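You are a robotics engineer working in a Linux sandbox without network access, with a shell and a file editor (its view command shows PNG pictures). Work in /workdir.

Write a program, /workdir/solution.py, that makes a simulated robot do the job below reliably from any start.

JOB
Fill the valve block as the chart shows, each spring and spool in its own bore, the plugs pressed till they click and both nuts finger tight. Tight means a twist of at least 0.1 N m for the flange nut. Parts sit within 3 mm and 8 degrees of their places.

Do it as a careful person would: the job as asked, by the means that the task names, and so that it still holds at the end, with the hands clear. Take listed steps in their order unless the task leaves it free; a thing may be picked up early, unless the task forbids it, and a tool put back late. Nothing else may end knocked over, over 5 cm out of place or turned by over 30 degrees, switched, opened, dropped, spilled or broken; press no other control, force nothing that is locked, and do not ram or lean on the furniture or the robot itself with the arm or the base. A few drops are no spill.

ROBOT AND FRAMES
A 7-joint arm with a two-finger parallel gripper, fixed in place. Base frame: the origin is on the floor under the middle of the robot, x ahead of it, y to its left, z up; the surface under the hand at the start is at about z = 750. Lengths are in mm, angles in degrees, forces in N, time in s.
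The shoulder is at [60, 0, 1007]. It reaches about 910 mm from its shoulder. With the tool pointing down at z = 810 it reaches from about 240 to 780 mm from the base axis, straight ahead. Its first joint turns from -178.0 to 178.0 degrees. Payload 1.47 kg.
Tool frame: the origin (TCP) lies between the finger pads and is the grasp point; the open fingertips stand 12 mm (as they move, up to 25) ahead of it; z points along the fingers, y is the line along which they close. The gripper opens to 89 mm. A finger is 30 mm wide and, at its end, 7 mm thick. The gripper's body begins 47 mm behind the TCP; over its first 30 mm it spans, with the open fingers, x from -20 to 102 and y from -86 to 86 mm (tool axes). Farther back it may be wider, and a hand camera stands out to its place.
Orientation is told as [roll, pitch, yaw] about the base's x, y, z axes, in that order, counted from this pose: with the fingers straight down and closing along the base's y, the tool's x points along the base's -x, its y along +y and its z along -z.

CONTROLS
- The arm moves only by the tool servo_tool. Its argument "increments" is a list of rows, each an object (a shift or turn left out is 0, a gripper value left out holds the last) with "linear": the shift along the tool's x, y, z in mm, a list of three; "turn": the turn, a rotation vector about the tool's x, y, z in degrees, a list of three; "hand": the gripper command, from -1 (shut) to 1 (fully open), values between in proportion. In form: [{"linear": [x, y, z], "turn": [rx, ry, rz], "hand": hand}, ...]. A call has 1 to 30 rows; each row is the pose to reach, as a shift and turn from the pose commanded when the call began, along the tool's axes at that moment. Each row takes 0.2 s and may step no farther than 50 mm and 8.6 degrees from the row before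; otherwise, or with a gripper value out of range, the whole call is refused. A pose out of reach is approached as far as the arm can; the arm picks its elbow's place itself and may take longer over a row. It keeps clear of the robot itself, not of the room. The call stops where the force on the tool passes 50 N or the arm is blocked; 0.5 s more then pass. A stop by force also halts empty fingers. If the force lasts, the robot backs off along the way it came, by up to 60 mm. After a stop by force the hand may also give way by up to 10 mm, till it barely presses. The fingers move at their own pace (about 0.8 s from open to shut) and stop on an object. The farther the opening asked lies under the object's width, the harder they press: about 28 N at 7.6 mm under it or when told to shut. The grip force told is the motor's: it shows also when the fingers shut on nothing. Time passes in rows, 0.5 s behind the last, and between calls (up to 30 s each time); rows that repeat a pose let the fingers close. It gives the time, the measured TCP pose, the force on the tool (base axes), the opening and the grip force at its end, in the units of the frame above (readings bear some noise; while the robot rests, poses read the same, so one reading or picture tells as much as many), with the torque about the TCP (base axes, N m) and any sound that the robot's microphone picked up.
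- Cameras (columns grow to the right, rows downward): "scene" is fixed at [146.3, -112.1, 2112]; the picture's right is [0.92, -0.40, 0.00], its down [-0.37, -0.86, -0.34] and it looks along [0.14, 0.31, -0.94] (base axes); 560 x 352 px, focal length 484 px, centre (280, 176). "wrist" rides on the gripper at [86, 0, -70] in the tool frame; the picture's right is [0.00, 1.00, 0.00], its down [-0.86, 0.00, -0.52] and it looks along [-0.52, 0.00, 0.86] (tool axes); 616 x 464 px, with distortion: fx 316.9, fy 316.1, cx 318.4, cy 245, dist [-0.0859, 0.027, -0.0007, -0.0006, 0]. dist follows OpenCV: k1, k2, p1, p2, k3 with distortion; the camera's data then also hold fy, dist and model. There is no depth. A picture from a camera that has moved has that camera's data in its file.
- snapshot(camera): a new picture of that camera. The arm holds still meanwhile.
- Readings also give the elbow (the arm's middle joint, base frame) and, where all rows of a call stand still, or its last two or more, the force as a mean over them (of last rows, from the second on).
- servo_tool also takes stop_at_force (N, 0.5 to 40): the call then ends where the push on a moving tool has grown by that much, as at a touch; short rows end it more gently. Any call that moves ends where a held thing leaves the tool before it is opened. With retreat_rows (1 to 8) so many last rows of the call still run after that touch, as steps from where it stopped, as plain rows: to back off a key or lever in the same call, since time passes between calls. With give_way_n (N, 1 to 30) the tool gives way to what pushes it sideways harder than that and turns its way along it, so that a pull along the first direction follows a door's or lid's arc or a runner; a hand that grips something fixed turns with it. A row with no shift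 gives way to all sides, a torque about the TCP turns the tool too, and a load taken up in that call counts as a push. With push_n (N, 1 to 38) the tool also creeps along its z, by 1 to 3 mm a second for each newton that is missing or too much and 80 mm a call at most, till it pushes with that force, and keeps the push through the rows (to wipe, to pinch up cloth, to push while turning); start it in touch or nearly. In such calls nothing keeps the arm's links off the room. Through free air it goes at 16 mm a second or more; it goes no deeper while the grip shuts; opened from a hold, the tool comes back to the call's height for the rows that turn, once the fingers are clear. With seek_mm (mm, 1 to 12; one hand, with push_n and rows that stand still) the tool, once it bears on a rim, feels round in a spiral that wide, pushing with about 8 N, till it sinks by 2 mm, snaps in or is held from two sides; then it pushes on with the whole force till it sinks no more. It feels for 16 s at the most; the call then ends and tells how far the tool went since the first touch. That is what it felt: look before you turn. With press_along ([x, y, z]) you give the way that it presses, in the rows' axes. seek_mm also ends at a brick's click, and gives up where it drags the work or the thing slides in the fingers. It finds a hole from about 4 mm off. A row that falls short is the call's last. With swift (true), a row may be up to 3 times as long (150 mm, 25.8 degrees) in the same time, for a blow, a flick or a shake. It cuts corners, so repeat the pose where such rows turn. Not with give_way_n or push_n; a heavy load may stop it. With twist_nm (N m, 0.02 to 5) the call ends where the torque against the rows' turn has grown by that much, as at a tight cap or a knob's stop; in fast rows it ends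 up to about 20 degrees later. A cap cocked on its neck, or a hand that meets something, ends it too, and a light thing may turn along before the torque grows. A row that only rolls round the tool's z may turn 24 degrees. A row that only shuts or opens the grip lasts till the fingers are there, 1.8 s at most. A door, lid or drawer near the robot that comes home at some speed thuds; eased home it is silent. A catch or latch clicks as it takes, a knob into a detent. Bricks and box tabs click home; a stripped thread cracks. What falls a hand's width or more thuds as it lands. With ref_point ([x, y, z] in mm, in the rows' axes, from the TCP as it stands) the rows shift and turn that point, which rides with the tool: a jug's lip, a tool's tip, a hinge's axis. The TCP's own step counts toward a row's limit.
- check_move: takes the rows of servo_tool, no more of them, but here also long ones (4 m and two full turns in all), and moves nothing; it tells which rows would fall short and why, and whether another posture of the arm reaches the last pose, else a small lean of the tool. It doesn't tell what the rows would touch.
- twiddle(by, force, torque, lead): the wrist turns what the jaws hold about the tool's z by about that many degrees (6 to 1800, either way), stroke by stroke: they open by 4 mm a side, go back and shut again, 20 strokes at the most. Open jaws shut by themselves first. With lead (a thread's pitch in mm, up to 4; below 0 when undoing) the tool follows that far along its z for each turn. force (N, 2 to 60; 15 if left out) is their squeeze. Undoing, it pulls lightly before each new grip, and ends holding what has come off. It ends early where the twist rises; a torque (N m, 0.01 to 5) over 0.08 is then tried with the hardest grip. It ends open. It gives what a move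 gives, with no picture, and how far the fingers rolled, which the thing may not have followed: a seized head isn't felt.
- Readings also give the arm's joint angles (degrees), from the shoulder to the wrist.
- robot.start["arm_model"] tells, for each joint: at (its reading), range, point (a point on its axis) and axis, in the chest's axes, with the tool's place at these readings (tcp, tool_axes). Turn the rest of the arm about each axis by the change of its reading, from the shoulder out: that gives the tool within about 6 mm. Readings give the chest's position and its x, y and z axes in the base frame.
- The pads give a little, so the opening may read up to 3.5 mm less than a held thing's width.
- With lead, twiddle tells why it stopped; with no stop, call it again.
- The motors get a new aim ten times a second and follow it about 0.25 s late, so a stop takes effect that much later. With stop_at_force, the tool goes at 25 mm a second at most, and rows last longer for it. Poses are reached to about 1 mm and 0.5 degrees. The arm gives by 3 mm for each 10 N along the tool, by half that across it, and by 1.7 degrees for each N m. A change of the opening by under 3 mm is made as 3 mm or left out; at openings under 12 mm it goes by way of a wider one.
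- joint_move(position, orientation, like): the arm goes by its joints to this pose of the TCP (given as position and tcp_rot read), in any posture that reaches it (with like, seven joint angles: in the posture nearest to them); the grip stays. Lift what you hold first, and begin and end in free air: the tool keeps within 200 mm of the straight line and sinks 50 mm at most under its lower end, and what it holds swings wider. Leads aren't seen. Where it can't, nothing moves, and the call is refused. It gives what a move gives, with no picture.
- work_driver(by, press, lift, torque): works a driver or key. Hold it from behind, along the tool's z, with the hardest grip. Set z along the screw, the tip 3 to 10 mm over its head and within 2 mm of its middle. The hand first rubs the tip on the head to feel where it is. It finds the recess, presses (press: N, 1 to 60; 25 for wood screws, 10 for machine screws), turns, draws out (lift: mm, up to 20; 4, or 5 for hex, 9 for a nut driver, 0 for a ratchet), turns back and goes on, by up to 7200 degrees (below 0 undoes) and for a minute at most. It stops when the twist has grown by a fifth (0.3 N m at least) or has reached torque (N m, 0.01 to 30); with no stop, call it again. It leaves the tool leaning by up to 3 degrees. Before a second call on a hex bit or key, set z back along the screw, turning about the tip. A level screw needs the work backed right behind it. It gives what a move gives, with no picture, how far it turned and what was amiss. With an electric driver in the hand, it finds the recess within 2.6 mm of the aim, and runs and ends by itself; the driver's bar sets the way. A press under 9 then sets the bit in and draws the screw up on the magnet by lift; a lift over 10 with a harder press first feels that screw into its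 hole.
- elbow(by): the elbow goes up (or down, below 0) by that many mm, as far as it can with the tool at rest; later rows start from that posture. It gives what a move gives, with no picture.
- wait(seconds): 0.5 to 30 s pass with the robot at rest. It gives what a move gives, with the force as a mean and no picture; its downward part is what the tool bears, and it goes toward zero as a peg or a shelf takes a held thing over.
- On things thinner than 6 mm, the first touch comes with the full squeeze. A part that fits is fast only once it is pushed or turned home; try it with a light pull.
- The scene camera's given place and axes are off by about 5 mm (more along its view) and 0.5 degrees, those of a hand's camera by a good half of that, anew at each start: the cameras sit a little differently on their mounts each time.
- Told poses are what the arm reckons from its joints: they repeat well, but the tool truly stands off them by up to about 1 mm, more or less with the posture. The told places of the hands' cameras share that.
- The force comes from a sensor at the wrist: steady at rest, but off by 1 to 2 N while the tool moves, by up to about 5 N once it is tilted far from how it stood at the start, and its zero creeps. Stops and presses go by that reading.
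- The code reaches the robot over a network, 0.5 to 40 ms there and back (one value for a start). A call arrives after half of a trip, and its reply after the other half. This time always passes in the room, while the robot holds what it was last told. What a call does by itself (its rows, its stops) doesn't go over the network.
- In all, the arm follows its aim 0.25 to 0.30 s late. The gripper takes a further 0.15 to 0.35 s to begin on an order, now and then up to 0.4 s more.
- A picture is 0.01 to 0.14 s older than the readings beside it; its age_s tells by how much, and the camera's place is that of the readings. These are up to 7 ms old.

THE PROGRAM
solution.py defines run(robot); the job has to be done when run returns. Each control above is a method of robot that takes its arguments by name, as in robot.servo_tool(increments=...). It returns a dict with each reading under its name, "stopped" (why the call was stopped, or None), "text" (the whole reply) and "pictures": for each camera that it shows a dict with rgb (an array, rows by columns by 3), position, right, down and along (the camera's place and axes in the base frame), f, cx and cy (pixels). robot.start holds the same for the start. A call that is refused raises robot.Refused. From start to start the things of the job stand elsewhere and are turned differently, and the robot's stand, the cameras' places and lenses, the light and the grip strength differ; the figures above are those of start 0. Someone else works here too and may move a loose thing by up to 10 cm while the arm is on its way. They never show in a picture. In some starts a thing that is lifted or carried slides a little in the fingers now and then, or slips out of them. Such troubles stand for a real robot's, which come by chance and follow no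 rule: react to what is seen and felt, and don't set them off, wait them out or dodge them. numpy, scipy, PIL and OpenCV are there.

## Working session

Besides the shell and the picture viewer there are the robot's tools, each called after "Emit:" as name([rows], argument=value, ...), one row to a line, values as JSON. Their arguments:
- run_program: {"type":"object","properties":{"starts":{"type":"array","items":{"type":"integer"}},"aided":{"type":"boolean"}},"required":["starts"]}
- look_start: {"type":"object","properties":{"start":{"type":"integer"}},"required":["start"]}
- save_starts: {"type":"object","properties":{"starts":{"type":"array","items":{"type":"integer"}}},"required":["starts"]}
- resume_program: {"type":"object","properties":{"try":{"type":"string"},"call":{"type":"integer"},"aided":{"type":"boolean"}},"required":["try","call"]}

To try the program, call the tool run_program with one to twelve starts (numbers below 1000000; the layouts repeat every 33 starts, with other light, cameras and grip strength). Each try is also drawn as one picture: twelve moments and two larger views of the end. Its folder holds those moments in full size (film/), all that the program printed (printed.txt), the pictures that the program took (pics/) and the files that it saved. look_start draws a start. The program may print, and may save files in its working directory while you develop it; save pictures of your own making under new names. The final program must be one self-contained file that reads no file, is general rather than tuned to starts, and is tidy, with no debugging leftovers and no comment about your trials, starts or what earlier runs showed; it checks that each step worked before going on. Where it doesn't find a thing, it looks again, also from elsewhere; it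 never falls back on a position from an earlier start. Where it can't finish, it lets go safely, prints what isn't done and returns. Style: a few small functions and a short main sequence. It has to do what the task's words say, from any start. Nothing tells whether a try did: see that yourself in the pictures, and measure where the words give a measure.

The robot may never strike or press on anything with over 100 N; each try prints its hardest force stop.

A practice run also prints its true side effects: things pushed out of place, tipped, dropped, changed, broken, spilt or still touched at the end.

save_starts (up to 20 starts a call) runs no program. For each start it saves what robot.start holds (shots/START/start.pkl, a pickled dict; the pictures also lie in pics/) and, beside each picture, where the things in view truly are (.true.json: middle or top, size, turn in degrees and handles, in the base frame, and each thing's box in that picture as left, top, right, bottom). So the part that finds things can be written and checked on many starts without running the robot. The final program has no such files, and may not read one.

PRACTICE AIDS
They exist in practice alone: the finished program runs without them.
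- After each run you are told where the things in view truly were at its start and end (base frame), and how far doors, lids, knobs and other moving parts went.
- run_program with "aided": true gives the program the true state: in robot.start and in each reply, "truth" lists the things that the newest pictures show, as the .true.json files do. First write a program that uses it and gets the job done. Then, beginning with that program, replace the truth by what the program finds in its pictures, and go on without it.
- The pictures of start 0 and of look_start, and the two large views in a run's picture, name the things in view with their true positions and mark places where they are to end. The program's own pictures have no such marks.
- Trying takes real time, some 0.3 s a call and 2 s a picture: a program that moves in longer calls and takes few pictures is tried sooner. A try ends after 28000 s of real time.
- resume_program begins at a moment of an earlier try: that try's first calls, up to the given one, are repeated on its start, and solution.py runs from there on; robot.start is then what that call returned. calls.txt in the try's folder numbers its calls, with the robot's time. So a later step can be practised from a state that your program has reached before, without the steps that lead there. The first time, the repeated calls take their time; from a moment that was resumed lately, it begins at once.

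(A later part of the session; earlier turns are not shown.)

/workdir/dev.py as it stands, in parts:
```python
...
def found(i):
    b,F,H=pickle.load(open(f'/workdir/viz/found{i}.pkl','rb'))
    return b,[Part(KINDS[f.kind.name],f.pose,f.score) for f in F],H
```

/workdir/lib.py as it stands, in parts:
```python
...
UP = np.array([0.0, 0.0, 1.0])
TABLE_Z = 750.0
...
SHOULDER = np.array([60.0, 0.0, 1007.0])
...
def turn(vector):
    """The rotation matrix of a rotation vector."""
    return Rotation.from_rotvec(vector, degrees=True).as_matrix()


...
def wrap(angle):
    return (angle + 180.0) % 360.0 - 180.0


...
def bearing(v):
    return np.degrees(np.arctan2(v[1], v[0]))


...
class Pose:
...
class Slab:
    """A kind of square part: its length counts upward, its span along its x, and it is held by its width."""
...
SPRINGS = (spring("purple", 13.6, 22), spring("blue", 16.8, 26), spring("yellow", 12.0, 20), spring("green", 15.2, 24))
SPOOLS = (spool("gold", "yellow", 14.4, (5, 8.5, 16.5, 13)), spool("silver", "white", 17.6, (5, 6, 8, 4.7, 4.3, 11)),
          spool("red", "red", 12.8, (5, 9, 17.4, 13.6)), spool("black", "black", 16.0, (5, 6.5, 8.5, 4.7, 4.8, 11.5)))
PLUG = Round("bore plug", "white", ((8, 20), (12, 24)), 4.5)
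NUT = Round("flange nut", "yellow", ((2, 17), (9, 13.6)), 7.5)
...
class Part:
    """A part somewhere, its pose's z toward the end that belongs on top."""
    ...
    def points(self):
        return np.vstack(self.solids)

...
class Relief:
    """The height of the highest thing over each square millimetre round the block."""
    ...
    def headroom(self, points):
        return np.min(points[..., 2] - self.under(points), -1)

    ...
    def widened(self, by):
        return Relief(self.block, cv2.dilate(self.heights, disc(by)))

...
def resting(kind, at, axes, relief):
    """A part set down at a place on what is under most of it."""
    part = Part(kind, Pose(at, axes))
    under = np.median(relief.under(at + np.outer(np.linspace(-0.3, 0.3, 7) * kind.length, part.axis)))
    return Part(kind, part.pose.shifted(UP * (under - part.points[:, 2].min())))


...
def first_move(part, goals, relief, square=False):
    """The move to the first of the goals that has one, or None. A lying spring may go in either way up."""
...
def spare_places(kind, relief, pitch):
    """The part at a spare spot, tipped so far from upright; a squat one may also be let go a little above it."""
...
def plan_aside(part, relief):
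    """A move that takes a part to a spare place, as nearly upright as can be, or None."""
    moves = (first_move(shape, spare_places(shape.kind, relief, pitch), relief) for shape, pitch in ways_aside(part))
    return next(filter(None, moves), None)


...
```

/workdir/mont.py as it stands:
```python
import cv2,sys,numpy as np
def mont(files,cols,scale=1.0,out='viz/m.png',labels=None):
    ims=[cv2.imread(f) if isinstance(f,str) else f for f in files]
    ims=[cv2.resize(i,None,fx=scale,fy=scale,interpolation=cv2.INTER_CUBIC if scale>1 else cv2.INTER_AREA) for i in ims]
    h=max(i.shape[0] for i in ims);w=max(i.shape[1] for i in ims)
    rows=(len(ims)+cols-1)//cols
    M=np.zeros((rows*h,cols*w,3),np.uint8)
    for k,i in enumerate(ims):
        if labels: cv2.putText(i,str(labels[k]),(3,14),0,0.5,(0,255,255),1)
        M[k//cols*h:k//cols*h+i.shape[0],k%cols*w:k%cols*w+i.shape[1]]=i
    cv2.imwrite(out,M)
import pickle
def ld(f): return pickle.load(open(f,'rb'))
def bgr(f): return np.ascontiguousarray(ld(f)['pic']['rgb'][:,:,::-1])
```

```bash
cd /workdir && cat src/g_plan.py src/h_cell.py
```

```text
# ---------------------------------------------------------------- planning grips, looks and ways

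MOST_LEAN = 56.0
BERTH = 10


@dataclass
class Move:
    """A way to take a part to a goal: its pose in the tool's frame, and the camera's side at either end."""
    part: Part
    goal: Part
    grip: Pose
    pick_side: float
    place_side: float
    cost: float


def sides(part):
    """The bearings that the camera may have while the jaws close level across the part."""
    if part.kind is not BAR and abs(part.axis[2]) < 0.99:
        return bearing(part.axis) + np.array([0.0, 180.0])
    return bearing(part.pose.axes[:, 0]) + np.arange(0.0, 360.0, 180.0 if isinstance(part.kind, Slab) else 15.0)


def tilt_of(grip):
    """The angle of a held part's axis, from straight back toward the camera."""
    return np.degrees(np.arctan2(grip.axes[0, 2], -grip.axes[2, 2]))


def lean_for(part, tilt, side):
    return wrap(tilt - np.degrees(np.arctan2(part.axis @ heading(side), part.axis[2])))


def hand_at(part, grip, side):
    """The tool pose that has the part in this grip, the camera near this side."""
    side = min(sides(part), key=lambda other: abs(wrap(other - side)))
    axes = tool_axes(side, lean_for(part, tilt_of(grip), side))
    return Pose(part.pose.at - axes @ grip.at, axes)


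@lru_cache
def grips(kind, tilt):
    """The part's axes in the tool frame, the places of its middle at which the pads hold it, and their costs."""
    axes, tip = turn([0.0, -tilt, 0.0]) @ TOOL_DOWN, tip_ahead(kind.width)

    def on_pads(points, rim):
        return (abs(points[..., 0]) < PAD_HALF - 1.5 - rim) & (points[..., 2] < tip - rim) & (points[..., 2] > tip - 26)

    middles = grid(np.arange(-30.0, 31.0, 2.0), [0.0], tip + np.arange(-24.0, 22.0))
    lands = np.concatenate([np.arange(a + 0.25, b, 0.5) for a, b, r in kind.sections if 2 * r == kind.width])
    line = middles[:, None] + np.outer(lands, axes[:, 2])
    touch = on_pads(line, 0.0)
    contact = touch.sum(1) * 0.5
    aside = abs(np.sum(line[..., 0] * touch, 1)) / np.maximum(touch.sum(1), 1)
    skin = np.vstack(kind.solids)
    fouled = on_pads(middles[:, None] + skin[abs(skin[:, 1]) > kind.width / 2 + 0.3] @ axes.T, -0.9).any(1)
    good = (contact >= min(6.0, 0.55 * kind.length)) & ~fouled
    costs = 0.25 * np.maximum(min(12.0, len(lands) * 0.5 - 2.0) - contact, 0.0) + 0.05 * aside + 0.02 * middles[:, 2]
    shifts = np.arange(-72.0, 73.0, 24.0) if kind is BAR else np.zeros(1)
    return (axes, np.vstack([middles[good] + shift * axes[:, 0] for shift in shifts]),
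            np.hstack([costs[good] - 0.02 * middles[:, 2].min() + 0.05 * abs(shift) for shift in shifts]))


def lean_cost(lean):
    return 0.035 * abs(lean) + 0.01 * max(-lean, 0.0) if abs(lean) < MOST_LEAN else np.inf


def hand_costs(part, tilt, middles, relief):
    """For each grip, the least cost of having the hand round the part, and the camera's side for that."""
    table = np.full((len(sides(part)), len(middles)), np.inf)
    for row, side in zip(table, sides(part)):
        lean = lean_for(part, tilt, side)
        axes = tool_axes(side, lean)
        roll = roll_share(Pose(part.pose.at, axes))
        if abs(lean) < MOST_LEAN and roll < 1.0:
            at = part.pose.at - middles @ axes.T
            span = np.maximum(stretch(at, axes), stretch(at + 10.0 * UP, axes))
            row[:] = lean_cost(lean) + 0.5 * roll ** 2 + np.interp(span, [600, 630, FULL_STRETCH], [0, 0.5, 2], right=np.inf)
            offsets, index = np.unique(np.rint((at - part.pose.at) @ heading(side)), return_inverse=True)
            hands = (part.pose.at + np.outer(offsets, heading(side)))[:, None] + hand_points(part.kind.width + PLAY) @ axes.T
            for berth, cost in ((1, np.inf), (3, 1.5), (7, 0.4)):
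                room = relief.widened(berth).headroom(hands)[index] + at[:, 2] - part.pose.at[2]
                row += np.where(room < 1.8, cost, 0.0)
    return table.min(0), sides(part)[table.argmin(0)]


def plan_move(part, goal, relief, square=False):
    """The cheapest move of a part to a goal, or None. A square grip has the part on the tool's own axis."""
    def least(tilt):
        return sum(min(lean_cost(lean_for(end, tilt, side)) for side in sides(end)) for end in (part, goal))

    move = Move(part, goal, None, 0.0, 0.0, np.inf)
    for tilt in sorted([0.0] if square else np.arange(-180.0, 180.0, 7.5), key=least):
        if least(tilt) >= move.cost:
            break
        axes, middles, costs = grips(part.kind, tilt)
        pick, pick_sides = hand_costs(part, tilt, middles, relief)
        place, place_sides = hand_costs(goal, tilt, middles, relief)
        costs = costs + pick + place + np.where(square & (middles[:, 0] != 0.0), np.inf, 0.0)
        i = costs.argmin()
        if costs[i] < move.cost:
            move = Move(part, goal, Pose(middles[i], axes), pick_sides[i], place_sides[i], costs[i])
    return move if move.grip else None


def first_move(part, goals, relief, square=False):
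    """The move to the first of the goals that has one, or None. A lying spring may go in either way up."""
    parts = [part]
    if part.kind in SPRINGS and abs(part.axis[2]) < 0.99:
        parts.append(Part(part.kind, Pose(part.pose.at, part.pose.axes * [1, -1, -1])))
    for goal in goals:
        moves = list(filter(None, (plan_move(each, goal, relief, square) for each in parts)))
        if moves:
            return min(moves, key=lambda move: move.cost)
    return None


def spare_spot(relief):
    """A free and handy spot of the bench."""
    spots = plane(relief.block, np.arange(-360.0, 361.0, 10.0), np.arange(-190.0, -50.0, 10.0), -BLOCK_HEIGHT).reshape(-1, 3)
    free = cv2.distanceTransform((relief.heights == TABLE_Z).astype(np.uint8), cv2.DIST_L2, 3)
    room = np.minimum(free[tuple(relief.cells(spots).T[::-1])], 65.0)
    return spots[np.argmax(room - 0.1 * abs(np.linalg.norm((spots - SHOULDER)[:, :2], axis=1) - 500.0))]


def spare_places(kind, relief, pitch):
    """The part at a spare spot, tipped so far from upright; a squat one may also be let go a little above it."""
    if kind is BAR:
        return [resting(kind, relief.block.out([225.0, -75.0, 0.0]), relief.block.axes, relief).shifted(9.0 * UP)]
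    at, drops = spare_spot(relief), (0.0, 5.0, 10.0, 15.0) if kind.length < kind.width else (0.0,)
    yaws = bearing(SHOULDER - at) + np.array([0.0, 90.0, -90.0] if pitch % 180 else [90.0])
    return [resting(kind, at, turn(UP * yaw) @ turn([0.0, pitch, 0.0]), relief).shifted(drop * UP)
            for drop in drops for yaw in yaws]


def ways_aside(part):
    """Shapes that stand in for a part that is to be moved, each with the angle from upright at which it is set down.
    A toppled part may be held by its widest rim, end to end or a little askew."""
    kind, rim = part.kind, 2 * part.kind.sections[:, 2].max()
    if rim > kind.width and part.axis[2] < 0.99:
        part = Part(Round(kind.name, kind.colour, ((kind.length, rim),)), part.pose)
    for pitch in (0,) if kind is BAR else (0, 20, 90) if kind.length < kind.width else (0, 90):
        yield part, pitch
    if abs(part.axis[2]) < 0.3:
        across = Pose(part.pose.at, turn(UP * (bearing(part.axis) + 90.0)))
        yield Part(Slab(kind.name, kind.colour, rim, kind.length, rim), across), 0
        for skew in (-10.0, 10.0):
            yield Part(part.kind, part.pose.turned(UP * skew)), 90
    if kind is not BAR:
        yield part, 180


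def plan_aside(part, relief):
    """A move that takes a part to a spare place, as nearly upright as can be, or None."""
    moves = (first_move(shape, spare_places(shape.kind, relief, pitch), relief) for shape, pitch in ways_aside(part))
    return next(filter(None, moves), None)


def plan_looks(part, relief, gap):
    """Two tool poses from which the camera sees a part close up, well apart and unhidden; none if there is no room."""
    options = []
    nearest = 240.0 if part.kind is BAR else 175.0
    for farther, slant, side in grid((0, 50, 110, 180), (CAMERA_SLANT, 12.0, -10.0), range(-120, 121, 30)):
        pose = camera_pose(part.pose.at, nearest + farther, bearing(part.pose.at - SHOULDER) + side, slant)
        if can_reach(pose) and relief.widened(BERTH).headroom(pose.out(hand_points(gap))) > BERTH + 2:
            eye = pose.out(CAMERA_AT)
            cost = 0.01 * (farther - slant) + 0.002 * abs(side) + 3.0 * relief.hides(part.points, eye).mean()
            options.append((cost, unit(eye - part.pose.at), pose))
    pairs = itertools.combinations_with_replacement(options, 2)
    pair = min(pairs, default=(), key=lambda two: two[0][0] + two[1][0]
               + 0.05 * max(45.0 - np.linalg.norm(swing(two[0][1], two[1][1])), 0.0))
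    return [pose for _, _, pose in pair]


def room_lacking(pose, shape, relief):
    """How much higher a tool pose has to be for points of the tool to keep their berth on a way."""
    return BERTH - 2 - relief.widened(BERTH - 2).headroom(pose.out(shape))


def plan_way(start, end, shape, relief):
    """Rows of poses between two sets of polar numbers on which points of the tool keep a berth from everything."""
    for height, radius in grid((0, 900, 950, 1010, 1100), (1000, 560, 420)):
        up, down = (np.r_[q[:2], max(q[2], height), q[3:]] for q in (start, end))
        corners = [start, up] + [np.r_[min(q[0], radius), q[1:]] for q in (up, down)] + [down, end]
        legs = [(a, b) for a, b in itertools.pairwise(corners) if not np.allclose(a, b)]
        if all(room_lacking(pose, shape, relief) < 0 for a, b in legs for pose in arc(a, b, 3)):
            return [pose for a, b in legs for pose in [drawn_in(from_polar(a))] + arc(a, b)]
    raise Trouble("there is no free way for the hand")


def plan_carry(start, end, shape, relief):
    """A way that is slow and no higher than need be, so that a part that slips falls gently."""
    line = np.linspace(start, end, len(arc(start, end, 3)) + 1)
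    line[1:-1, 2] = min(start[2], end[2])
    slopes = 14.0 * abs(np.subtract.outer(*[np.arange(len(line))] * 2))
    for _ in range(4):
        lifts = [max(room_lacking(drawn_in(from_polar(q)), shape, relief) + 1.0, 0.0) for q in line]
        line[:, 2] = np.max(line[:, 2] + lifts - slopes, 1)
        way = arc(start, line[0], 2) + [drawn_in(from_polar(q)) for q in line] + arc(line[-1], end, 2)
        if line[:, 2].max() < 1000.0 and all(room_lacking(pose, shape, relief) < 0 for pose in way):
            return way
    return plan_way(start, end, shape, relief)


# ---------------------------------------------------------------- the work place

# The spots of the bench, in the block's frame, over which the camera takes stock.
STATIONS = np.array([(110, -140), (330, -140), (310, 60), (110, 60), (-90, 60), (-300, 60), (-310, -140), (-110, -140)])


def wide_views(arm):
    """Pictures in which to look for the block: the scene camera's, then the hand's from high up."""
    yield View(arm.robot.start["pictures"]["scene"])
    for angle in (30.0, -20.0, 80.0, -70.0):
        yield arm.look_from(camera_pose(SHOULDER * [1, 1, 0] + 500.0 * heading(angle) + TABLE_Z * UP, 480.0, angle))


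def find_block(arm):
    """The block's frame. The same pictures tell how the wrist camera sits on its mount."""
    radius, angle = arm.polar()[:2]
    arm.follow(arc(arm.polar(), np.array([min(radius, HOME_RADIUS), angle, HOME_HEIGHT, 0.0, 0.0, 0.0])))
    for rough in filter(None, map(spot_block, wide_views(arm))):
        views = [arm.look_from(camera_pose(rough.at, 270.0, bearing(rough.axes[:, 1])))]
        block = spot_block(views[0])
        if block:
            block = fit_block(views, block)[0]
            for side, x in ((0.0, -30.0), (0.0, 70.0), (180.0, 0.0)):
                views.append(arm.look_from(Pose(block.out([x, 0.0, 123.0]), tool_axes(bearing(block.axes[:, 0]) + side))))
            block, error, share = fit_block(views, block, True, (12, 8, 4, 2, 2))
            if share > 0.6:
                arm.mount_error = error
                return block, [view.remounted(error) for view in views]
    raise Trouble("the valve block was not found")


class Cell:
    """The arm, with what is known of the block, the fixed things round it and the loose parts."""

    def __init__(self, arm):
        self.arm, (self.block, self.block_views) = arm, find_block(arm)
        self.fixed = station_relief(self.block)
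        self.wanted = list(PARTS)
        self.loose, self.held, self.move, self.gap = [], None, None, OPEN
        self.surveys, self.mistaken, self.caution = 0, [], 0

    @property
    def back(self):
        """The bearing from the block toward the back of the bench."""
        return bearing(self.block.axes[:, 1])

    def relief(self, without=None):
        return self.fixed.plus([solid for part in self.loose if part is not without for solid in part.solids])

    def around(self, part):
        """The relief in which to plan a grip on a part, wider after the hand has touched something."""
        return self.relief(without=part).widened(self.caution)

    def shape(self, gap=None):
        """Points on the hand, at its present opening and at another, and on what it holds."""
        hands = [hand_points(g) for g in {self.gap, gap or self.gap}]
        return np.vstack(hands + ([self.held.points] if self.held else []))

    def above(self, pose, least=0.0, shape=None):
        """The lowest pose over this one at which the hand keeps its berth."""
        relief, shape = self.relief().widened(BERTH), self.shape() if shape is None else shape
        poses = (drawn_in(pose.shifted(UP * lift)) for lift in itertools.count(least, 4.0))
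        return next(pose for pose in poses if relief.headroom(pose.out(shape)) > BERTH)

    def plumb(self, goal, step, **options):
        """Moves straight up or down to a pose; tells how far over it the tool ended."""
        drop = self.arm.aim.at[2] - goal.at[2]
        heights = np.linspace(drop, 0.0, int(abs(drop) / step) + 2)
        self.arm.follow([drawn_in(goal.shifted(UP * height)) for height in heights], **options)
        return self.arm.pose.at[2] - goal.at[2]

    def lower(self, goal, force=3.0):
        """Feels its way down to a pose, slowly at the end; tells how far over it the tool ended."""
        near = goal.shifted(UP * min(10.0, self.arm.aim.at[2] - goal.at[2]))
        if self.plumb(near, 5.0, stop_at_force=force) > 1.5:
            return self.arm.pose.at[2] - goal.at[2]
        return self.plumb(goal, 1.5, stop_at_force=force)

    def rise(self, least=0.0, gap=None):
        """Lifts the hand, gently at first, till it keeps its berth at this and another opening."""
        start = self.arm.aim
        lift = self.above(start, least, self.shape(gap)).at[2] - start.at[2]
        heights = [h for h in (2.0, 5.0, 10.0) if h < lift] + list(np.arange(lift, 10.0, -15.0)[::-1])
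        if lift > 0:
            self.arm.follow([drawn_in(start.shifted(UP * height)) for height in heights + [lift]])
        self.check_hold()

    def check_hold(self):
        if self.held and self.arm.gap < EMPTY:
            name, self.held = self.held.kind.name, None
            raise Trouble(f"the {name} slipped out of the fingers")

    def way_to(self, goal):
        return (plan_carry if self.held else plan_way)(self.arm.polar(), goal, self.shape(), self.relief())

    def go_home(self):
        self.rise()
        _, angle, _, _, _, roll = self.arm.polar()
        self.arm.follow(self.way_to(np.array([HOME_RADIUS, angle, HOME_HEIGHT, 0.0, 0.0, np.clip(roll, -160, 160)])))
        self.check_hold()

    def travel(self, goal, gap=None):
        """Sets the opening and goes to a pose by a free way, by way of home if the arm is badly wound."""
        arm = self.arm
        if gap and gap != self.gap:
            self.rise(gap=gap)
            arm.grip(gap)
            self.gap = gap
        for _ in range(3):
            self.rise()
            arm.raise_elbow()
            way = self.way_to(to_polar(goal))
            if (self.held or not arm.contorted) and arm.can_follow(way) and arm.follow(way):
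                return self.check_hold()
            self.go_home()
            arm.unwind(to_polar(goal)[5])
        raise Trouble("the hand did not get where it was going")

    def hover(self, pose, least=0.0, gap=None):
        """Goes to a free pose straight over this one."""
        self.travel(self.above(pose, least, hand_points(gap) if gap else None), gap)

    def look_from(self, pose, gap=None):
        self.travel(pose, gap)
        return self.arm.look()

    def look_over(self, pose, least=0.0, gap=None):
        self.hover(pose, least, gap)
        return self.arm.look()

    def feel(self, x, height):
        """Sets the shut fingertips down on the block's middle line; tells how far over a height they ended."""
        pose = Pose(self.block.out([x, 0.0, height + tip_ahead(SHUT)]), tool_axes(self.back))
        self.hover(pose, 40.0 - height, SHUT)
        return self.lower(pose.shifted(-4.0 * UP)) - 4.0

    def calibrate(self):
        """Refines the block's frame and the camera's mounting close up, and the arm's height by a touch."""
        poses = [Pose(self.block.out([x, 0.0, 60.0]), tool_axes(self.back + side))
                 for side, x in ((-90.0, -40.0), (0.0, -36.0), (0.0, 36.0), (90.0, 40.0))]
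        views = [self.look_over(pose) for pose in poses if can_reach(pose)]
        self.block, error, _ = fit_block(self.block_views + views, self.block, True, (4, 2, 2))
        self.arm.mount_error = self.arm.mount_error + error
        error = self.feel(0.0, 0.0)
        if abs(error) > 3.0:
            raise Trouble("the block's top is not where the pictures show it")
        self.arm.height_error = error
        self.arm.note(self.arm.reading)

    def survey(self):
        """Looks over the whole bench, from other spots each time, and takes stock of the loose parts."""
        shift = 40.0 * heading(135.0 * self.surveys)[:2] * (self.surveys > 0)
        spots = self.block.out(np.c_[STATIONS + shift, np.full(len(STATIONS), -BLOCK_HEIGHT)])
        views = [self.look_over(camera_pose(spot, 330.0, self.back), gap=OPEN) for spot in spots]
        if not self.surveys:
            self.fixed = self.fixed.plus(chart_solids(views, self.block))
            self.fixed = self.fixed.plus(clutter_solids(views, self.fixed))
        bars = list(filter(None, [find_bar(views, self.fixed)])) if BAR in self.wanted else []
        kinds = [kind for kind in self.wanted if kind is not BAR]
        self.loose = bars + find_parts(kinds, views, self.fixed, bars + self.mistaken, self.loose)
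        strays = [find_on_block(kind, views, self.fixed) for kind in set(lacking(kinds, self.loose))]
        self.loose += [part for part in strays if part.score > SURE - 0.1]
        self.surveys += 1
```

```bash
cd /workdir && cat src/h_handle.py src/h_job.py
```

```text
# ---------------------------------------------------------------- taking and setting down

def close_views(cell, part):
    gap = part.kind.width + PLAY
    return [cell.look_from(pose, gap) for pose in plan_looks(part, cell.relief(), gap)]


def look_closely(cell, part):
    """Puts what two close pictures show in the place of a loose part; gives it, or None if it isn't there."""
    views, seen = close_views(cell, part), None
    cell.loose.remove(part)
    if views and part.kind is BAR:
        seen = refine(part, views, cell.fixed)
        seen = replace(seen, pose=seen.pose.shifted(-UP * np.clip(cell.fixed.headroom(seen.points), -1.0, 1.0)))
    elif views:
        astray = lacking(cell.wanted, [other for other in cell.loose if other.score > SURE])
        rivals = {part.kind} | {kind for kind in astray if kind.colour == part.kind.colour and kind is not BAR}
        fits = [fit_part(kind, part.pose.at, views, cell.fixed, pitches)
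                for kind in rivals for pitches in (UPRIGHT, TOPPLED, LEANING)]
        seen = max(fits, key=lambda fit: fit.score + 0.08 * (fit.kind is part.kind))
        seen = doubted(settled(refine(seen, views, cell.fixed, (0.3,)), views, cell.fixed), cell.fixed)
    if seen and seen.kind is part.kind and seen.score > (0.5 if seen.axis[2] > 0.99 else 0.41):
        cell.loose.insert(0, seen)
        return seen
    return None


def locate(cell, kind):
    """A loose part of this kind, freshly seen. The bench is searched anew if none is where it was."""
    for searches in range(4):
        if searches:
            cell.survey()
        for part in [part for part in cell.loose if part.kind is kind]:
            if seen := look_closely(cell, part):
                return seen
            if searches:
                cell.mistaken.append(part)
    cell.mistaken.clear()
    raise Trouble(f"the {kind.name} was not found")


def take(cell, part, move):
    """Picks a loose part up as planned, after a last look from just above it."""
    arm, kind, shape = cell.arm, move.part.kind, move.part
    view = cell.look_over(hand_at(shape, move.grip, move.pick_side), 45.0, kind.width + PLAY)
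    if cell.fixed.hides(part.points, view.camera.at).mean() < 0.3:
        seen = nudged(part, [view], cell.fixed)
        if seen.score < 0.6 * LIKELY:
            raise Trouble(f"the {kind.name} is no longer where it was")
        shape = shape.shifted(seen.pose.at - part.pose.at)
    if cell.lower(hand_at(shape, move.grip, move.pick_side), 4.0) > 2.0:
        cell.caution += 3
        raise Trouble(f"the hand met something on its way down to the {kind.name}")
    cell.caution = 0
    arm.grip(0.0)
    if not min(kind.width, part.kind.width) - 3.0 < arm.gap < kind.width + 2.2:
        cell.gap = max(cell.gap, min(round(arm.gap) + PLAY, OPEN))
        if arm.gap < EMPTY and part.score < SURE:
            cell.loose.remove(part)
            cell.mistaken.append(part)
        raise Trouble(f"the fingers missed the {kind.name}")
    cell.loose.remove(part)
    cell.held, cell.move = Part(kind, Pose(arm.pose.into(shape.pose.at) * [1, 0, 1], move.grip.axes)), move
    cell.rise()


def let_go(cell):
    """Opens the fingers a little and lifts them clear."""
    cell.arm.grip(cell.gap)
    cell.held = None
    cell.rise(40.0)


def set_down(cell, goal, side):
    pose = hand_at(goal, cell.held.pose, side)
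    cell.hover(pose)
    cell.lower(pose.shifted(-1.0 * UP))
    cell.loose.append(goal)
    let_go(cell)


def free_hand(cell):
    """Empties the hand: what it holds goes back to where it was taken, or else straight down."""
    with contextlib.suppress(Trouble):
        if cell.held:
            set_down(cell, cell.move.part, cell.move.pick_side)
    if cell.held:
        cell.lower(cell.arm.aim.shifted(-UP * cell.relief().headroom(cell.arm.aim.out(cell.shape()))))
    let_go(cell)


def move_aside(cell, part):
    """Takes a part to a free spot of the bench, upright if that can be done; or else a neighbour that is in the way."""
    distances = {other: np.linalg.norm(other.pose.at - part.pose.at) for other in cell.loose}
    for other in sorted((other for other in distances if distances[other] < 60.0), key=distances.get):
        other = part if other is part else look_closely(cell, other)
        if other and (move := plan_aside(other, cell.around(other))):
            take(cell, other, move)
            return set_down(cell, move.goal, move.place_side)
    cell.caution = 0
    raise Trouble(f"there is no way to take hold of the {part.kind.name}")


def bring(cell, goals):
    """Fetches a part and holds it over the first of the goals that it can be taken to; gives the tool's pose there."""
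    kind = goals[0].kind
    for _ in range(4):
        part = locate(cell, kind)
        move = first_move(part, goals, cell.around(part), square=kind in (NUT, BAR))
        if move:
            take(cell, part, move)
            pose = hand_at(move.goal, cell.held.pose, move.place_side)
            cell.hover(pose)
            return pose
        move_aside(cell, part)
    raise Trouble(f"there is no way to bring the {kind.name} to its place")


# ---------------------------------------------------------------- fitting the parts, and checking them

BORE_DEPTH, SPOOL_DEPTH, PLUG_DEPTH = 70.0, 10.0, 8.0
PITCH, FINGER_TIGHT = 1.25, 0.2
LEAST_LIGHT = {"yellow": 0.4, "white": 0.4, "red": 0.18, "black": 0.085}
LEAST_PURITY = {"purple": 0.22, "blue": 0.28, "yellow": 0.45, "green": 0.22}


def place(cell, kind, x, height):
    """A part upright on the block's middle line, its lower end this far over the block's top."""
    return Part(kind, Pose(cell.block.out([x, 0.0, height + kind.length / 2]), cell.block.axes))


def seat(cell, kind, x):
    """A part where it belongs in the finished block."""
    heights = {PLUG: -PLUG_DEPTH, BAR: PILLAR_HEIGHT, NUT: PILLAR_HEIGHT + BAR.length}
    return place(cell, kind, x, heights.get(kind, -BORE_DEPTH if kind in SPRINGS else -SPOOL_DEPTH - kind.length))


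def drop_in(cell, kind, x):
    """Leads a spring or spool into its bore as far as the fingers can follow, and lets it go."""
    heights = (12.0 - kind.length, -24.0) if kind in SPOOLS else (9.0 - kind.length, -8.0, -4.0, *range(0, 11, 2))
    pose = bring(cell, [place(cell, kind, x, height) for height in heights])
    room = cell.relief().widened(1).headroom(pose.out(hand_points(cell.gap)))
    if cell.lower(pose.shifted(UP * (1.5 - room))) > 2.5:
        cell.arm.press(5, seek_mm=2.5)
    let_go(cell)


def feel_bore(cell, x, height):
    """How far what is in a bore stands over a height, once it has been eased in if it was caught at the mouth."""
    for _ in range(2):
        if (over := cell.feel(x, height)) < 3.0:
            return over
        cell.arm.press(6, seek_mm=3)
    return cell.feel(x, height)


def bore_colour(cell, view, x, radii):
    """The hue, purity and brightness of a ring inside a bore, against the block's face."""
    mouth, rgb = cell.block.out([x, 0.0, 0.0]), view.rgb.astype(np.float32)
    inside = view.sample(rgb, mouth - SPOOL_DEPTH * UP + np.linspace(*radii, 8)[:, None, None] * RING)
    face = view.sample(rgb, mouth + 13.0 * RING[None])
    hue, purity, light = colorsys.rgb_to_hsv(*(inside.mean((0, 1)) / np.median(face, (0, 1))))
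    return 360.0 * hue, purity, light


def check_bore(cell, kind, x):
    """Whether nothing stands out of the bore, and the part shows in it: a spool by its top, a spring by its sheen."""
    if feel_bore(cell, x, 0.0) > 3.0:
        return False
    axes = tool_axes(cell.back)
    view = cell.look_over(Pose(cell.block.out([x, 0.0, 50.0]) - axes[:, 0] * CAMERA_AT[0], axes))
    if kind in SPOOLS:
        return bore_colour(cell, view, x, (0.5, 3.0))[2] > LEAST_LIGHT[kind.colour]
    hue, purity, _ = bore_colour(cell, view, x, (kind.width / 2 - 2.6, kind.width / 2 - 0.6))
    return purity > LEAST_PURITY[kind.colour] and abs(wrap(hue - HUES[kind.colour][0])) < 40.0


def set_plug(cell, kind, x):
    cell.arm.clicks = 0
    if cell.lower(bring(cell, [seat(cell, kind, x)])) > 2.5:
        cell.arm.press(10, seek_mm=3)
    let_go(cell)


def press_plug(cell, kind, x):
    """Presses the plug till it clicks, if there is one in the bore."""
    for force in (34, 38, 38):
        if not -2.5 < feel_bore(cell, x, kind.length - PLUG_DEPTH) < 3.0:
            return False
        cell.arm.press(force)
        cell.rise(30.0)
        if cell.arm.clicks > 0:
            return True
    raise Trouble("the plug does not click home")


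def lay_bar(cell, kind, x):
    """Lowers the bar over both studs, trying a little to each side while it meets their tops."""
    pose = bring(cell, [place(cell, kind, x, STUD_HEIGHT - 4.0)])
    for shift in np.vstack([0.0 * UP, 1.5 * RING[::4], 3.0 * RING[2::3]]):
        if cell.lower(pose.shifted(shift)) < 2.0:
            cell.lower(pose.shifted(shift + UP * (PILLAR_HEIGHT - STUD_HEIGHT + 3.0)), 6.0)
            return let_go(cell)
        cell.plumb(pose.shifted(shift + 8.0 * UP), 2.0)
        cell.check_hold()
    raise Trouble("the bar does not go over the studs")


def seen_height(cell, kind, x):
    """How far over its seat two close pictures show a part; endless if they don't show it there."""
    part = seat(cell, kind, x)
    views = close_views(cell, part)
    seen = refine(best_shift(part, views, cell.fixed, np.outer(np.arange(10.0), UP)), views, cell.fixed)
    off = seen.pose.at - part.pose.at
    return off[2] if seen.score > (SURE if kind is BAR else LIKELY) and np.linalg.norm(off[:2]) < 3.5 else np.inf


def check_bar(cell, kind, x):
    return seen_height(cell, kind, x) < 2.5


def twiddle(cell, by):
    """Turns the nut between the fingers; tells whether it became tight."""
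    reading = cell.arm.note(cell.arm.call("twiddle", by=by, lead=PITCH * np.sign(by), torque=FINGER_TIGHT))
    return "torque asked for" in (reading["stopped"] or "")


def start_nut(cell, kind, x):
    """Sets a nut on its stud and gives it its first turns."""
    if not 1.5 < cell.lower(bring(cell, [place(cell, kind, x, STUD_HEIGHT)]).shifted(-4.0 * UP)) < 8.0:
        raise Trouble("the nut did not meet its stud")
    twiddle(cell, 1080)
    let_go(cell)


def straddle_nut(cell, x, height):
    """Brings the open fingers down round a nut that stands so far over its seat."""
    tips = PILLAR_HEIGHT + BAR.length + height + 4.0
    pose = Pose(cell.block.out([x, 0.0, tips + tip_ahead(NUT.width)]), tool_axes(cell.back))
    cell.hover(pose, 15.0)
    cell.lower(pose)


def snug_nut(cell, x):
    """Gives a seated nut a few last slow strokes, bearing down on its flange for a firmer hold."""
    for _ in range(3):
        straddle_nut(cell, x, 0.0)
        cell.arm.grip(0.0)
        for _ in range(10):
            cell.arm.press(30, roll=6.0)
        let_go(cell)


def tighten_nut(cell, kind, x):
    """Runs the nut down till it is tight on the bar, if there is one on the stud."""
    tight = False
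    for _ in range(4):
        height = seen_height(cell, kind, x)
        if height == np.inf:
            return False
        if tight and height < 2.5:
            snug_nut(cell, x)
            return True
        straddle_nut(cell, x, height)
        if tight:
            twiddle(cell, -360)
        for _ in range(int(height / PITCH / 2) + 2):
            if tight := twiddle(cell, 720):
                break
        let_go(cell)
    raise Trouble("the nut does not run down tight")


# ---------------------------------------------------------------- the job

def steps():
    """Each step's wording, the part's kind and its place along the block, how it is put in and how finished."""
    bores = list(enumerate(zip(BORE_X, SPRINGS, SPOOLS), 1))
    return ([(f"{kind.name} in bore {n}", kind, x, drop_in, check_bore) for n, (x, *kinds) in bores for kind in kinds]
            + [(f"plug in bore {n}", PLUG, x, set_plug, press_plug) for n, (x, *_) in bores]
            + [("bar on the studs", BAR, 0.0, lay_bar, check_bar)]
            + [(f"nut {n}", NUT, x, start_nut, tighten_nut) for n, x in enumerate(STUD_X, 1)])


@contextlib.contextmanager
def mishaps(cell):
    """Tells of a trouble that is worth another try, and frees the hand after it."""
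    try:
        yield
    except Trouble as trouble:
        print(f"Mishap: {trouble}.")
        free_hand(cell)


def hemmed_in(cell, nut):
    """Whether the hand could no longer get at a nut once the block is built up."""
    relief = cell.relief(without=nut).plus([s for _, kind, x, _, _ in steps() for s in seat(cell, kind, x).solids])
    return not first_move(nut, spare_places(NUT, relief, 0), relief.widened(2))


def set_out_nuts(cell):
    for _ in range(4):
        nut = next((part for part in cell.loose if part.kind is NUT and hemmed_in(cell, part)), None)
        if not nut:
            return
        with mishaps(cell):
            if seen := look_closely(cell, nut):
                move_aside(cell, seen)
            else:
                cell.survey()


def install(cell, kind, x, put_in, finish):
    """Puts a part in, over again till it is found in its seat."""
    for _ in range(9):
        with mishaps(cell):
            put_in(cell, kind, x)
        if finish(cell, kind, x):
            cell.wanted.remove(kind)
            cell.fixed = cell.fixed.plus(seat(cell, kind, x).solids)
            return
    raise Trouble(f"the {kind.name} could not be fitted")


def run(robot):
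    todo, cell = steps(), None
    try:
        cell = Cell(Arm(robot))
        cell.survey()
        cell.calibrate()
        set_out_nuts(cell)
        while todo:
            install(cell, *todo[0][1:])
            todo.pop(0)
        print("The valve block is filled, its plugs have clicked and both nuts are tight.")
    except Exception as trouble:
        print(f"Stopped: {trouble}. Not done: " + ", ".join(step[0] for step in todo) + ".")
    if cell:
        with contextlib.suppress(Trouble):
            free_hand(cell)
            cell.hover(camera_pose(cell.block.at, 340.0, cell.back), gap=OPEN)
```

```bash
cd /workdir; nproc; free -g | head -2; cat runs/026_*/printed.txt runs/038_*/printed.txt runs/039_*/printed.txt | grep -i -E "mishap|stopped" | sort | uniq -c | sort -rn; ls viz | head -50; cat dev.py | head -60; cat chaos.py; cat mk.sh build.sh
```

```text
2
               total        used        free      shared  buff/cache   available
Mem:               3           0           3           0           0           3
      8 Mishap: there is no way to take hold of the green spring.
      6 Mishap: the gold spool slipped out of the fingers.
      2 Mishap: the silver spool slipped out of the fingers.
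      2 Mishap: the hand did not get where it was going.
      2 Mishap: the flange nut slipped out of the fingers.
      2 Mishap: the fingers missed the purple spring.
      2 Mishap: the fingers missed the green spring.
      2 Mishap: the fingers missed the bore plug.
      2 Mishap: the black spool slipped out of the fingers.
      1 Stopped: the green spring could not be fitted. Not done: green spring in bore 4, black spool in bore 4, plug in bore 1, plug in bore 2, plug in bore 3, plug in bore 4, bar on the studs, nut 1, nut 2.
      1 Mishap: there is no way to take hold of the yellow spring.
      1 Mishap: the purple spring is no longer where it was.
      1 Mishap: the hand met something on its way down to the black spool.
      1 Mishap: the green spring slipped out of the fingers.
      1 Mishap: the fingers missed the yellow spring.
      1 Mishap: the bore plug slipped out of the fingers.
      1 Mishap: the bore plug is no longer where it was.
bias.npy
found0.pkl
found1.pkl
found10.pkl
found11.pkl
found12.pkl
found13.pkl
found14.pkl
found15.pkl
found16.pkl
found17.pkl
found18.pkl
found19.pkl
found2.pkl
found20.pkl
found21.pkl
found22.pkl
found23.pkl
found24.pkl
found25.pkl
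found26.pkl
found27.pkl
found28.pkl
found29.pkl
found3.pkl
found30.pkl
found31.pkl
found32.pkl
found4.pkl
found5.pkl
found6.pkl
found7.pkl
found8.pkl
found9.pkl
m.png
m0.png
m1.png
m2.png
mc.pkl
mc0.pkl
t6.pkl
import pickle,numpy as np,cv2,glob
from lib import *
from mont import mont
np.set_printoptions(precision=3,suppress=True,linewidth=200)
def mkview(d):
    v=View.__new__(View);v.__dict__.update(d);v.camera=Pose(**d['camera']);v.tool=Pose(**d['tool']);return v
def survey(path):
    s=pickle.load(open(path,'rb'));return [mkview(d) for d in s['views']],Pose(**s['block']),s['truth']
def B(im): return np.ascontiguousarray(im[:,:,::-1])
def lv(p): return mkview(pickle.load(open(p,'rb')))
def tri(vs,uvs):
    A=np.zeros((3,3));b=np.zeros(3)
    for c,u in zip(vs,uvs):
        v=c.rays(u)[0];M=np.eye(3)-np.outer(v,v);A+=M;b+=M@c.camera.at
    return np.linalg.solve(A,b)
def spath(i): return glob.glob(f'/workdir/runs/0[01][019]_start{i}/survey.pkl')[-1]
def draw(v,parts,at=None,size=80,k=3,gamma=0.7,R=None):
    u=v.pixels(parts[0].pose.at if at is None else at).round()
    im=cv2.resize(B(cv2.getRectSubPix((255*(v.rgb/255)**gamma).astype(np.uint8),(size+1,size+1),tuple(map(float,u)))),None,fx=k,fy=k,interpolation=cv2.INTER_CUBIC)
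    for p in parts:
        pts=p.outline(v.camera.at)[0]
        for q in (v.pixels(pts)-u+size/2+0.5)*k-0.5: cv2.circle(im,tuple(map(int,q.round())),0,(0,255,0),1)
    return im
KINDS={k.name:k for k in SPRINGS+SPOOLS+(PLUG,NUT,BAR)}
import lib
class _B: name='retaining bar'
lib.Bar=_B
def found(i):
    b,F,H=pickle.load(open(f'/workdir/viz/found{i}.pkl','rb'))
    return b,[Part(KINDS[f.kind.name],f.pose,f.score) for f in F],H
# dev only: let go of held parts at random moments of a carry
CH={'rng':None,'n':Counter()}
_follow=Arm.follow
def follow(arm,poses,gap=None,**o):
    c=D['cell']
    if CH['rng'] is None: CH['rng']=np.random.default_rng(int(abs(arm.reading['position'][0])*10)+CHSEED)
    rng=CH['rng']
    if c and c.held and not o and gap is None and 4<len(poses) and arm.gap>4 and CH.get('on') and CH['n'][CH['step']]<1 and rng.random()<(1.0 if c.held.kind is BAR else CHP):
        CH['n'][CH['step']]+=1
        k=int(rng.integers(int(len(poses)*CHF)));j=max(k-5,0);h=2*(arm.gap+9)/OPEN-1
        if j: _follow(arm,poses[:j])
        rows=arm.rows(poses[j:j+20]);rows=rows[:k-j]+[dict(r,hand=h) for r in rows[k-j:]]
        log('CHAOS',c.held.kind.name,k,len(poses),bf(poses[min(k+1,len(poses)-1)].at))
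        arm.note(arm.call('servo_tool',increments=rows));arm.note(arm.call('servo_tool',increments=[{'hand':h}]*2+[{'hand':-1}]*4))
        return True
    return _follow(arm,poses,gap,**o)
Arm.follow=follow
_travel=Cell.travel
def travel(c,goal,gap=None):
    CH['on']=True
    try: return _travel(c,goal,gap)
    finally: CH['on']=False
Cell.travel=travel
_install=install
def install(cell,wording,*a):
    CH['step']=wording;return _install(cell,wording,*a)
install.__name__='install'
CH['step']='none'
CHP,CHSEED,CHF=0.35,1,0.75
#!/bin/bash
cd /workdir; ./build.sh
(cat lib.py; echo 'TRACE_ARGS="drop_in set_plug lay_bar start_nut set_down take move_aside free_hand"; TRACE_RES="look_closely first_move nudged_ check_bore press_plug check_bar tighten_nut seen_height feel_bore find_on_block held_part"'; cat devrun.py $1) > solution.py
python -m pyflakes lib.py 2>/dev/null; python -c "import ast;ast.parse(open('/workdir/solution.py').read())"
#!/bin/bash
cd /workdir; cat src/a_geom.py src/a_hand.py src/a_view.py src/b_*.py src/c_*.py src/d_*.py src/e_*.py src/f_*.py src/g_*.py src/h_*.py 2>/dev/null > lib.py
```

```bash
cd /workdir && cat runs/039_start190/printed.txt; ls runs/039_start190 | head; wc -l runs/039_start190/calls.txt; head -5 runs/039_start190/calls.txt; cat devrun.py
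```

```text
Mishap: the green spring slipped out of the fingers.
Mishap: there is no way to take hold of the green spring.
Mishap: there is no way to take hold of the green spring.
Mishap: there is no way to take hold of the green spring.
Mishap: there is no way to take hold of the green spring.
Mishap: there is no way to take hold of the green spring.
Mishap: there is no way to take hold of the green spring.
Mishap: there is no way to take hold of the green spring.
Mishap: there is no way to take hold of the green spring.
Stopped: the green spring could not be fitted. Not done: green spring in bore 4, black spool in bore 4, plug in bore 1, plug in bore 2, plug in bore 3, plug in bore 4, bar on the studs, nut 1, nut 2.
calls.txt
film
film.png
pics
printed.txt
solution.py
522 runs/039_start190/calls.txt
1 4.6 s servo_tool
2 8.0 s servo_tool
3 9.0 s wait
4 9.0 s snapshot
5 14.1 s servo_tool


# ================= dev tracing
import pickle,time,functools,traceback
LOG=open('log.txt','w')
np.set_printoptions(precision=2,suppress=True,linewidth=200)
D={'n':0,'depth':0,'truth':[],'cell':None,'calls':0,'t':0}
def log(*a): print(' '*D['depth']+' '.join(map(str,a)),file=LOG,flush=True)
def save(v,name,**kw):
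    d={k:x for k,x in v.__dict__.items() if k not in('edges','colours','clear')}
    pickle.dump(d|{'camera':v.camera.__dict__,'tool':v.tool.__dict__}|kw,open(name+'.pkl','wb'))
SKIP=('time','position','tcp_rot','wrist_force','wrist_torque','finger_gap','grasp_force','joint angles','stopped','text','truth','pictures','elbow','chest position','chest axes',"joints allow a turn about the tool's z of",'stops so far','mean force')
def bf(p): return D['cell'].block.into(p).round(1) if D['cell'] else np.round(p,1)
def terr(p):
    c=[t for t in D['truth'] if t['name']==p.kind.name]
    if not c: return ''
    t=min(c,key=lambda t:np.linalg.norm(t['centre']-p.pose.at))
    return f" err{(p.pose.at-np.r_[t['centre'][:2],np.mean(t['foot_top_z'])]).round(1)}t{t['tilt']}"
def fmt(x):
    if isinstance(x,Part): return f"<{x.kind.name} {bf(x.pose.at)} ax{x.axis[2]:.2f} s{x.score:.2f}{terr(x)}>"
    if isinstance(x,Move):
        t=tilt_of(x.grip);b=bearing(D['cell'].block.axes[:,0])
        return f"<move c{x.cost:.1f} lean {lean_for(x.part,t,x.pick_side):.0f}/{lean_for(x.goal,t,x.place_side):.0f} side {wrap(x.pick_side-b):.0f}/{wrap(x.place_side-b):.0f} grip {x.grip.at[0]:.0f},{x.grip.at[2]-24.7:.0f} goal {bf(x.goal.pose.at)}>"
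    if isinstance(x,Pose): return f"P{bf(x.at)}"
    if isinstance(x,(Round,Slab)): return x.name
    if isinstance(x,(list,tuple)): return '['+' '.join(fmt(y) for y in x)+']'
    if isinstance(x,(Cell,View,Relief,Arm)): return ''
    if isinstance(x,float): return f'{x:.2f}'
    return str(x)
def trace(f,args=True):
    @functools.wraps(f)
    def g(*a,**k):
        if a and isinstance(a[0],Cell) and hasattr(a[0],'block'): D['cell']=a[0]
        if args: log(f"{f.__name__}({' '.join(fmt(x) for x in a)[:150]}) call {D['calls']} t{D['t']:.0f}")
        D['depth']+=1
        try: r=f(*a,**k)
        except Trouble as e: log('TROUBLE',e);raise
        finally: D['depth']-=1
        if r is not None or not args: log(f"{f.__name__} ->",fmt(r))
        return r
    return g
class Spy:
    def __init__(s,r): s.r=r;s.start=r.start;s.Refused=r.Refused
    def __getattr__(s,name):
        def call(**k):
            r=getattr(s.r,name)(**k);D['calls']+=1;D['t']=r.get('time',D['t'])
            if r.get('truth') and name=='snapshot': D['truth']=r['truth']
            extra={a:b for a,b in r.items() if a not in SKIP and not a.startswith('stopped')}
            if name=='check_move':
                if 'every row' not in r['text']: log('check_move',r['text'][:200])
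            elif name not in('snapshot','wait') and (r['stopped'] or extra or 'out of reach' in r['text'] or name!='servo_tool' or 'push_n' in k):
                log('.',name,{a:b for a,b in k.items() if a not in('increments','press_along','position','orientation','like')},bf(np.array(r['position'])),r['wrist_force'],r['wrist_torque'],'gap',r['finger_gap'],(r['stopped'] or '')[:110],extra or '',r['joint angles'] if 'reach' in r['text'] or name in('elbow','joint_move') else '')
                pass
            return r
        return call
_look=Arm.look
def look(arm):
    v=_look(arm);c=D['cell'];D['n']+=1
    h=c.held if c else None
    save(v,'v%03d'%D['n'],truth=D['truth'],held=h and (h.kind.name,h.pose.__dict__),block=c and c.block.__dict__)
    s=''
    if h:
        ts=[t for t in D['truth'] if t['name']==h.kind.name]
        if ts:
            q=min((arm.pose.into(np.r_[t['centre'][:2],np.mean(t['foot_top_z'])]) for t in ts),key=np.linalg.norm)
            s=f"held off {(q-h.pose.at).round(1)} tilt {[t['tilt'] for t in ts]} gap {arm.gap}"
    log('look',D['n'],s,'j',np.round(arm.reading['joint angles']).astype(int)[[2,4,5,6]])
    return v
Arm.look=look
def inblock(cell,x):
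    if D['truth']:
        log('in block:',[(t['name'][:9],bf(np.array(t['centre']))[:2].tolist(),t['foot_top_z'][0],t['tilt']) for t in D['truth'] if t['name'] in NAMES and t['centre'][2]>765 and abs(bf(np.array(t['centre']))[1])<22 and abs(bf(np.array(t['centre']))[0]-x)<15])
_bc=bore_colour
def bore_colour(cell,view,x,radii):
    r=_bc(cell,view,x,radii);inblock(cell,x);log('colour',[round(float(q),3) for q in r]);return r
_sh=seen_height
def seen_height(cell,kind,x):
    r=_sh(cell,kind,x);inblock(cell,x);return r
_mb=Cell.calibrate
def mb(c):
    o=c.block;_mb(c);log('measure',o.into(c.block.at),rotvec(o.axes.T@c.block.axes)[2].round(2),c.arm.height_error,c.arm.mount_error)
Cell.calibrate=mb
NAMES={k.name for k in SPRINGS+SPOOLS+(PLUG,NUT,BAR)}
for n in TRACE_ARGS.split():
    if n in globals(): globals()[n]=trace(globals()[n])
for n in TRACE_RES.split():
    if n in globals(): globals()[n]=trace(globals()[n],False)
Cell.lower=trace(Cell.lower,False)
_survey=Cell.survey
def survey(c,*a):
    D['cell']=c;log('survey',c.arm.mount_error,c.block.at);D['depth']+=1
    try: _survey(c,*a)
    finally: D['depth']-=1
    for p in c.loose: log('  ',fmt(p))
    pickle.dump((c.block.__dict__,c.fixed.heights.astype(np.float16)),open('map.pkl','wb'))
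Cell.survey=survey
_run=run
def run(robot):
    t0=time.time()
    try: _run(Spy(robot))
    except Exception: log(traceback.format_exc());print('CRASH')
    finally: log('end',D['t'],time.time()-t0)
```

```bash
cd /workdir && cat > mc2.py <<'EOF'
import sys,time,pickle
from dev import *
import lib
def boxed(part, yaw):
    axes = turn(UP * yaw)
    corners = part.points @ axes
    span, width, length = np.ptp(corners, axis=0).round(1)
    middle = axes @ (corners.min(0) + corners.max(0)) / 2
    return Part(Slab(part.kind.name, part.kind.colour, length, width, span), Pose(middle, axes))
rng=np.random.default_rng(int(sys.argv[1]))
out=[];t0=time.time();n=0
kinds=list(SPRINGS+SPOOLS)+[PLUG,PLUG,NUT,NUT]
while time.time()-t0<500:
    L=int(rng.integers(33));b,F,H=found(L);R=Relief(b,H.astype(np.float32))
    near=R.widened(14)
    for _ in range(6):
        k=kinds[rng.integers(len(kinds))]
        while True:
            xy=np.array([rng.uniform(-360,360),rng.uniform(-200,70),-84]);at=b.out(xy)
            pitch=90 if k not in (PLUG,NUT) else rng.choice([0,90,180])
            p=resting(k,at,turn(UP*rng.uniform(0,360))@turn([0,pitch,0]),R);n+=1
            if R.headroom(p.points)>-0.3 and p.points[:,2].min()<TABLE_Z+8 and near.headroom(p.points)<-1: break
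        t=time.time();m=plan_aside(p,R);t=time.time()-t
        sk=None
        if not m:
            for s in (20,-20,75,-75,30,-30,60,-60,45,-45):
                q=boxed(p,bearing(p.axis)+s)
                if first_move(q,spare_places(q.kind,R,0),R): sk=s;break
        yaw=wrap(bearing(p.axis)-bearing(b.axes[:,0]))
        out.append((L,k.name,xy[:2].round(),pitch,round(yaw),bool(m),sk,t))
        if not m: print(out[-1],round(np.linalg.norm((at-SHOULDER)[:2])),flush=True)
print(n,len(out),sum(not o[5] for o in out),sum(not o[5] and o[6] is None for o in out),np.mean([o[7] for o in out]))
pickle.dump(out,open(f'viz/mc2_{sys.argv[1]}.pkl','wb'))
EOF
export OMP_NUM_THREADS=1 OPENBLAS_NUM_THREADS=1; (python mc2.py 1 > mc2_1.txt 2>&1 &) ; python mc2.py 2 > mc2_2.txt 2>&1; sleep 15; cat mc2_1.txt mc2_2.txt | sed 's/array//; s/np.int64//; s/np.float64//' | cut -c1-110
```

```text
(23, 'black spool', ([-153.,   11.]), 90, -180, False, -20, 21.31481432914734) 761
(11, 'silver spool', ([55., 61.]), 90, -150, False, 60, 20.566364288330078) 744
(32, 'green spring', ([-55.,  48.]), 90, -7, False, -75, 30.79717707633972) 673
(31, 'blue spring', ([ 3., 51.]), 90, 129, False, -45, 34.77185821533203) 734
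(6, 'yellow spring', ([-243., -106.]), 90, 120, False, -20, 27.451118230819702) 670
352 66 5 0 6.754627628759905
(7, 'purple spring', ([-32.,  46.]), 90, 130, False, -30, 29.586938619613647) 596
(19, 'flange nut', ([-255.,  -47.]), (90), 40, False, 60, 50.74973917007446) 607
(19, 'green spring', ([-160., -105.]), 90, 154, False, -75, 31.84221577644348) 525
(21, 'flange nut', ([-167.,  -48.]), (90), -27, False, -75, 39.545252084732056) 518
279 54 4 0 9.012253562609354
```

```bash
cd /workdir && ls -d runs/02[0-5]_* | tr '\n' ' '; for d in runs/019_* runs/02[0-5]_*; do if grep -q "CHAOS retaining" $d/log.txt 2>/dev/null; then echo "== $d"; grep -E "CHAOS retaining" $d/log.txt; tail -1 $d/printed.txt | cut -c1-160; fi; done
```

```text
runs/020_start18 runs/020_start19 runs/020_start20 runs/020_start24 runs/020_start25 runs/020_start28 runs/021_start13 runs/021_start18 runs/021_start19 runs/021_start20 runs/021_start25 runs/021_start28 runs/022_start41 runs/022_start43 runs/022_start44 runs/022_start46 runs/022_start48 runs/022_start51 runs/022_start52 runs/022_start53 runs/022_start54 runs/022_start55 runs/022_start62 runs/022_start63 runs/023_start53 runs/024_start68 runs/024_start69 runs/024_start72 runs/024_start78 runs/024_start80 runs/024_start82 runs/024_start89 runs/024_start91 runs/024_start92 runs/024_start93 runs/024_start94 runs/024_start98 runs/025_start82 == runs/019_start10
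 CHAOS retaining bar 11 14 [-0.5  0.  66. ]
Stopped: the retaining bar could not be fitted. Not done: bar on the studs, nut 1, nut 2.
== runs/019_start11
 CHAOS retaining bar 0 13 [224.3 -75.7  -6.2]
Stopped: the flange nut could not be fitted. Not done: nut 2.
== runs/019_start17
 CHAOS retaining bar 0 13 [214.6 -95.8 -42.3]
The valve block is filled, its plugs have clicked and both nuts are tight.
== runs/019_start8
 CHAOS retaining bar 14 17 [ -6.3 -38.2  54.4]
The valve block is filled, its plugs have clicked and both nuts are tight.
== runs/020_start19
 CHAOS retaining bar 0 13 [214.1 -96.6 -42.7]
Stopped: the retaining bar could not be fitted. Not done: bar on the studs, nut 1, nut 2.
== runs/020_start24
 CHAOS retaining bar 13 17 [-13.7 -76.4  54.5]
The valve block is filled, its plugs have clicked and both nuts are tight.
== runs/021_start13
 CHAOS retaining bar 17 26 [60.7 -8.2 58. ]
The valve block is filled, its plugs have clicked and both nuts are tight.
== runs/021_start20
 CHAOS retaining bar 3 10 [ 217.8 -126.4   94.4]
Stopped: the retaining bar could not be fitted. Not done: bar on the studs, nut 1, nut 2.
== runs/021_start25
 CHAOS retaining bar 6 26 [172.9 -48.2  -1.8]
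The valve block is filled, its plugs have clicked and both nuts are tight.
```

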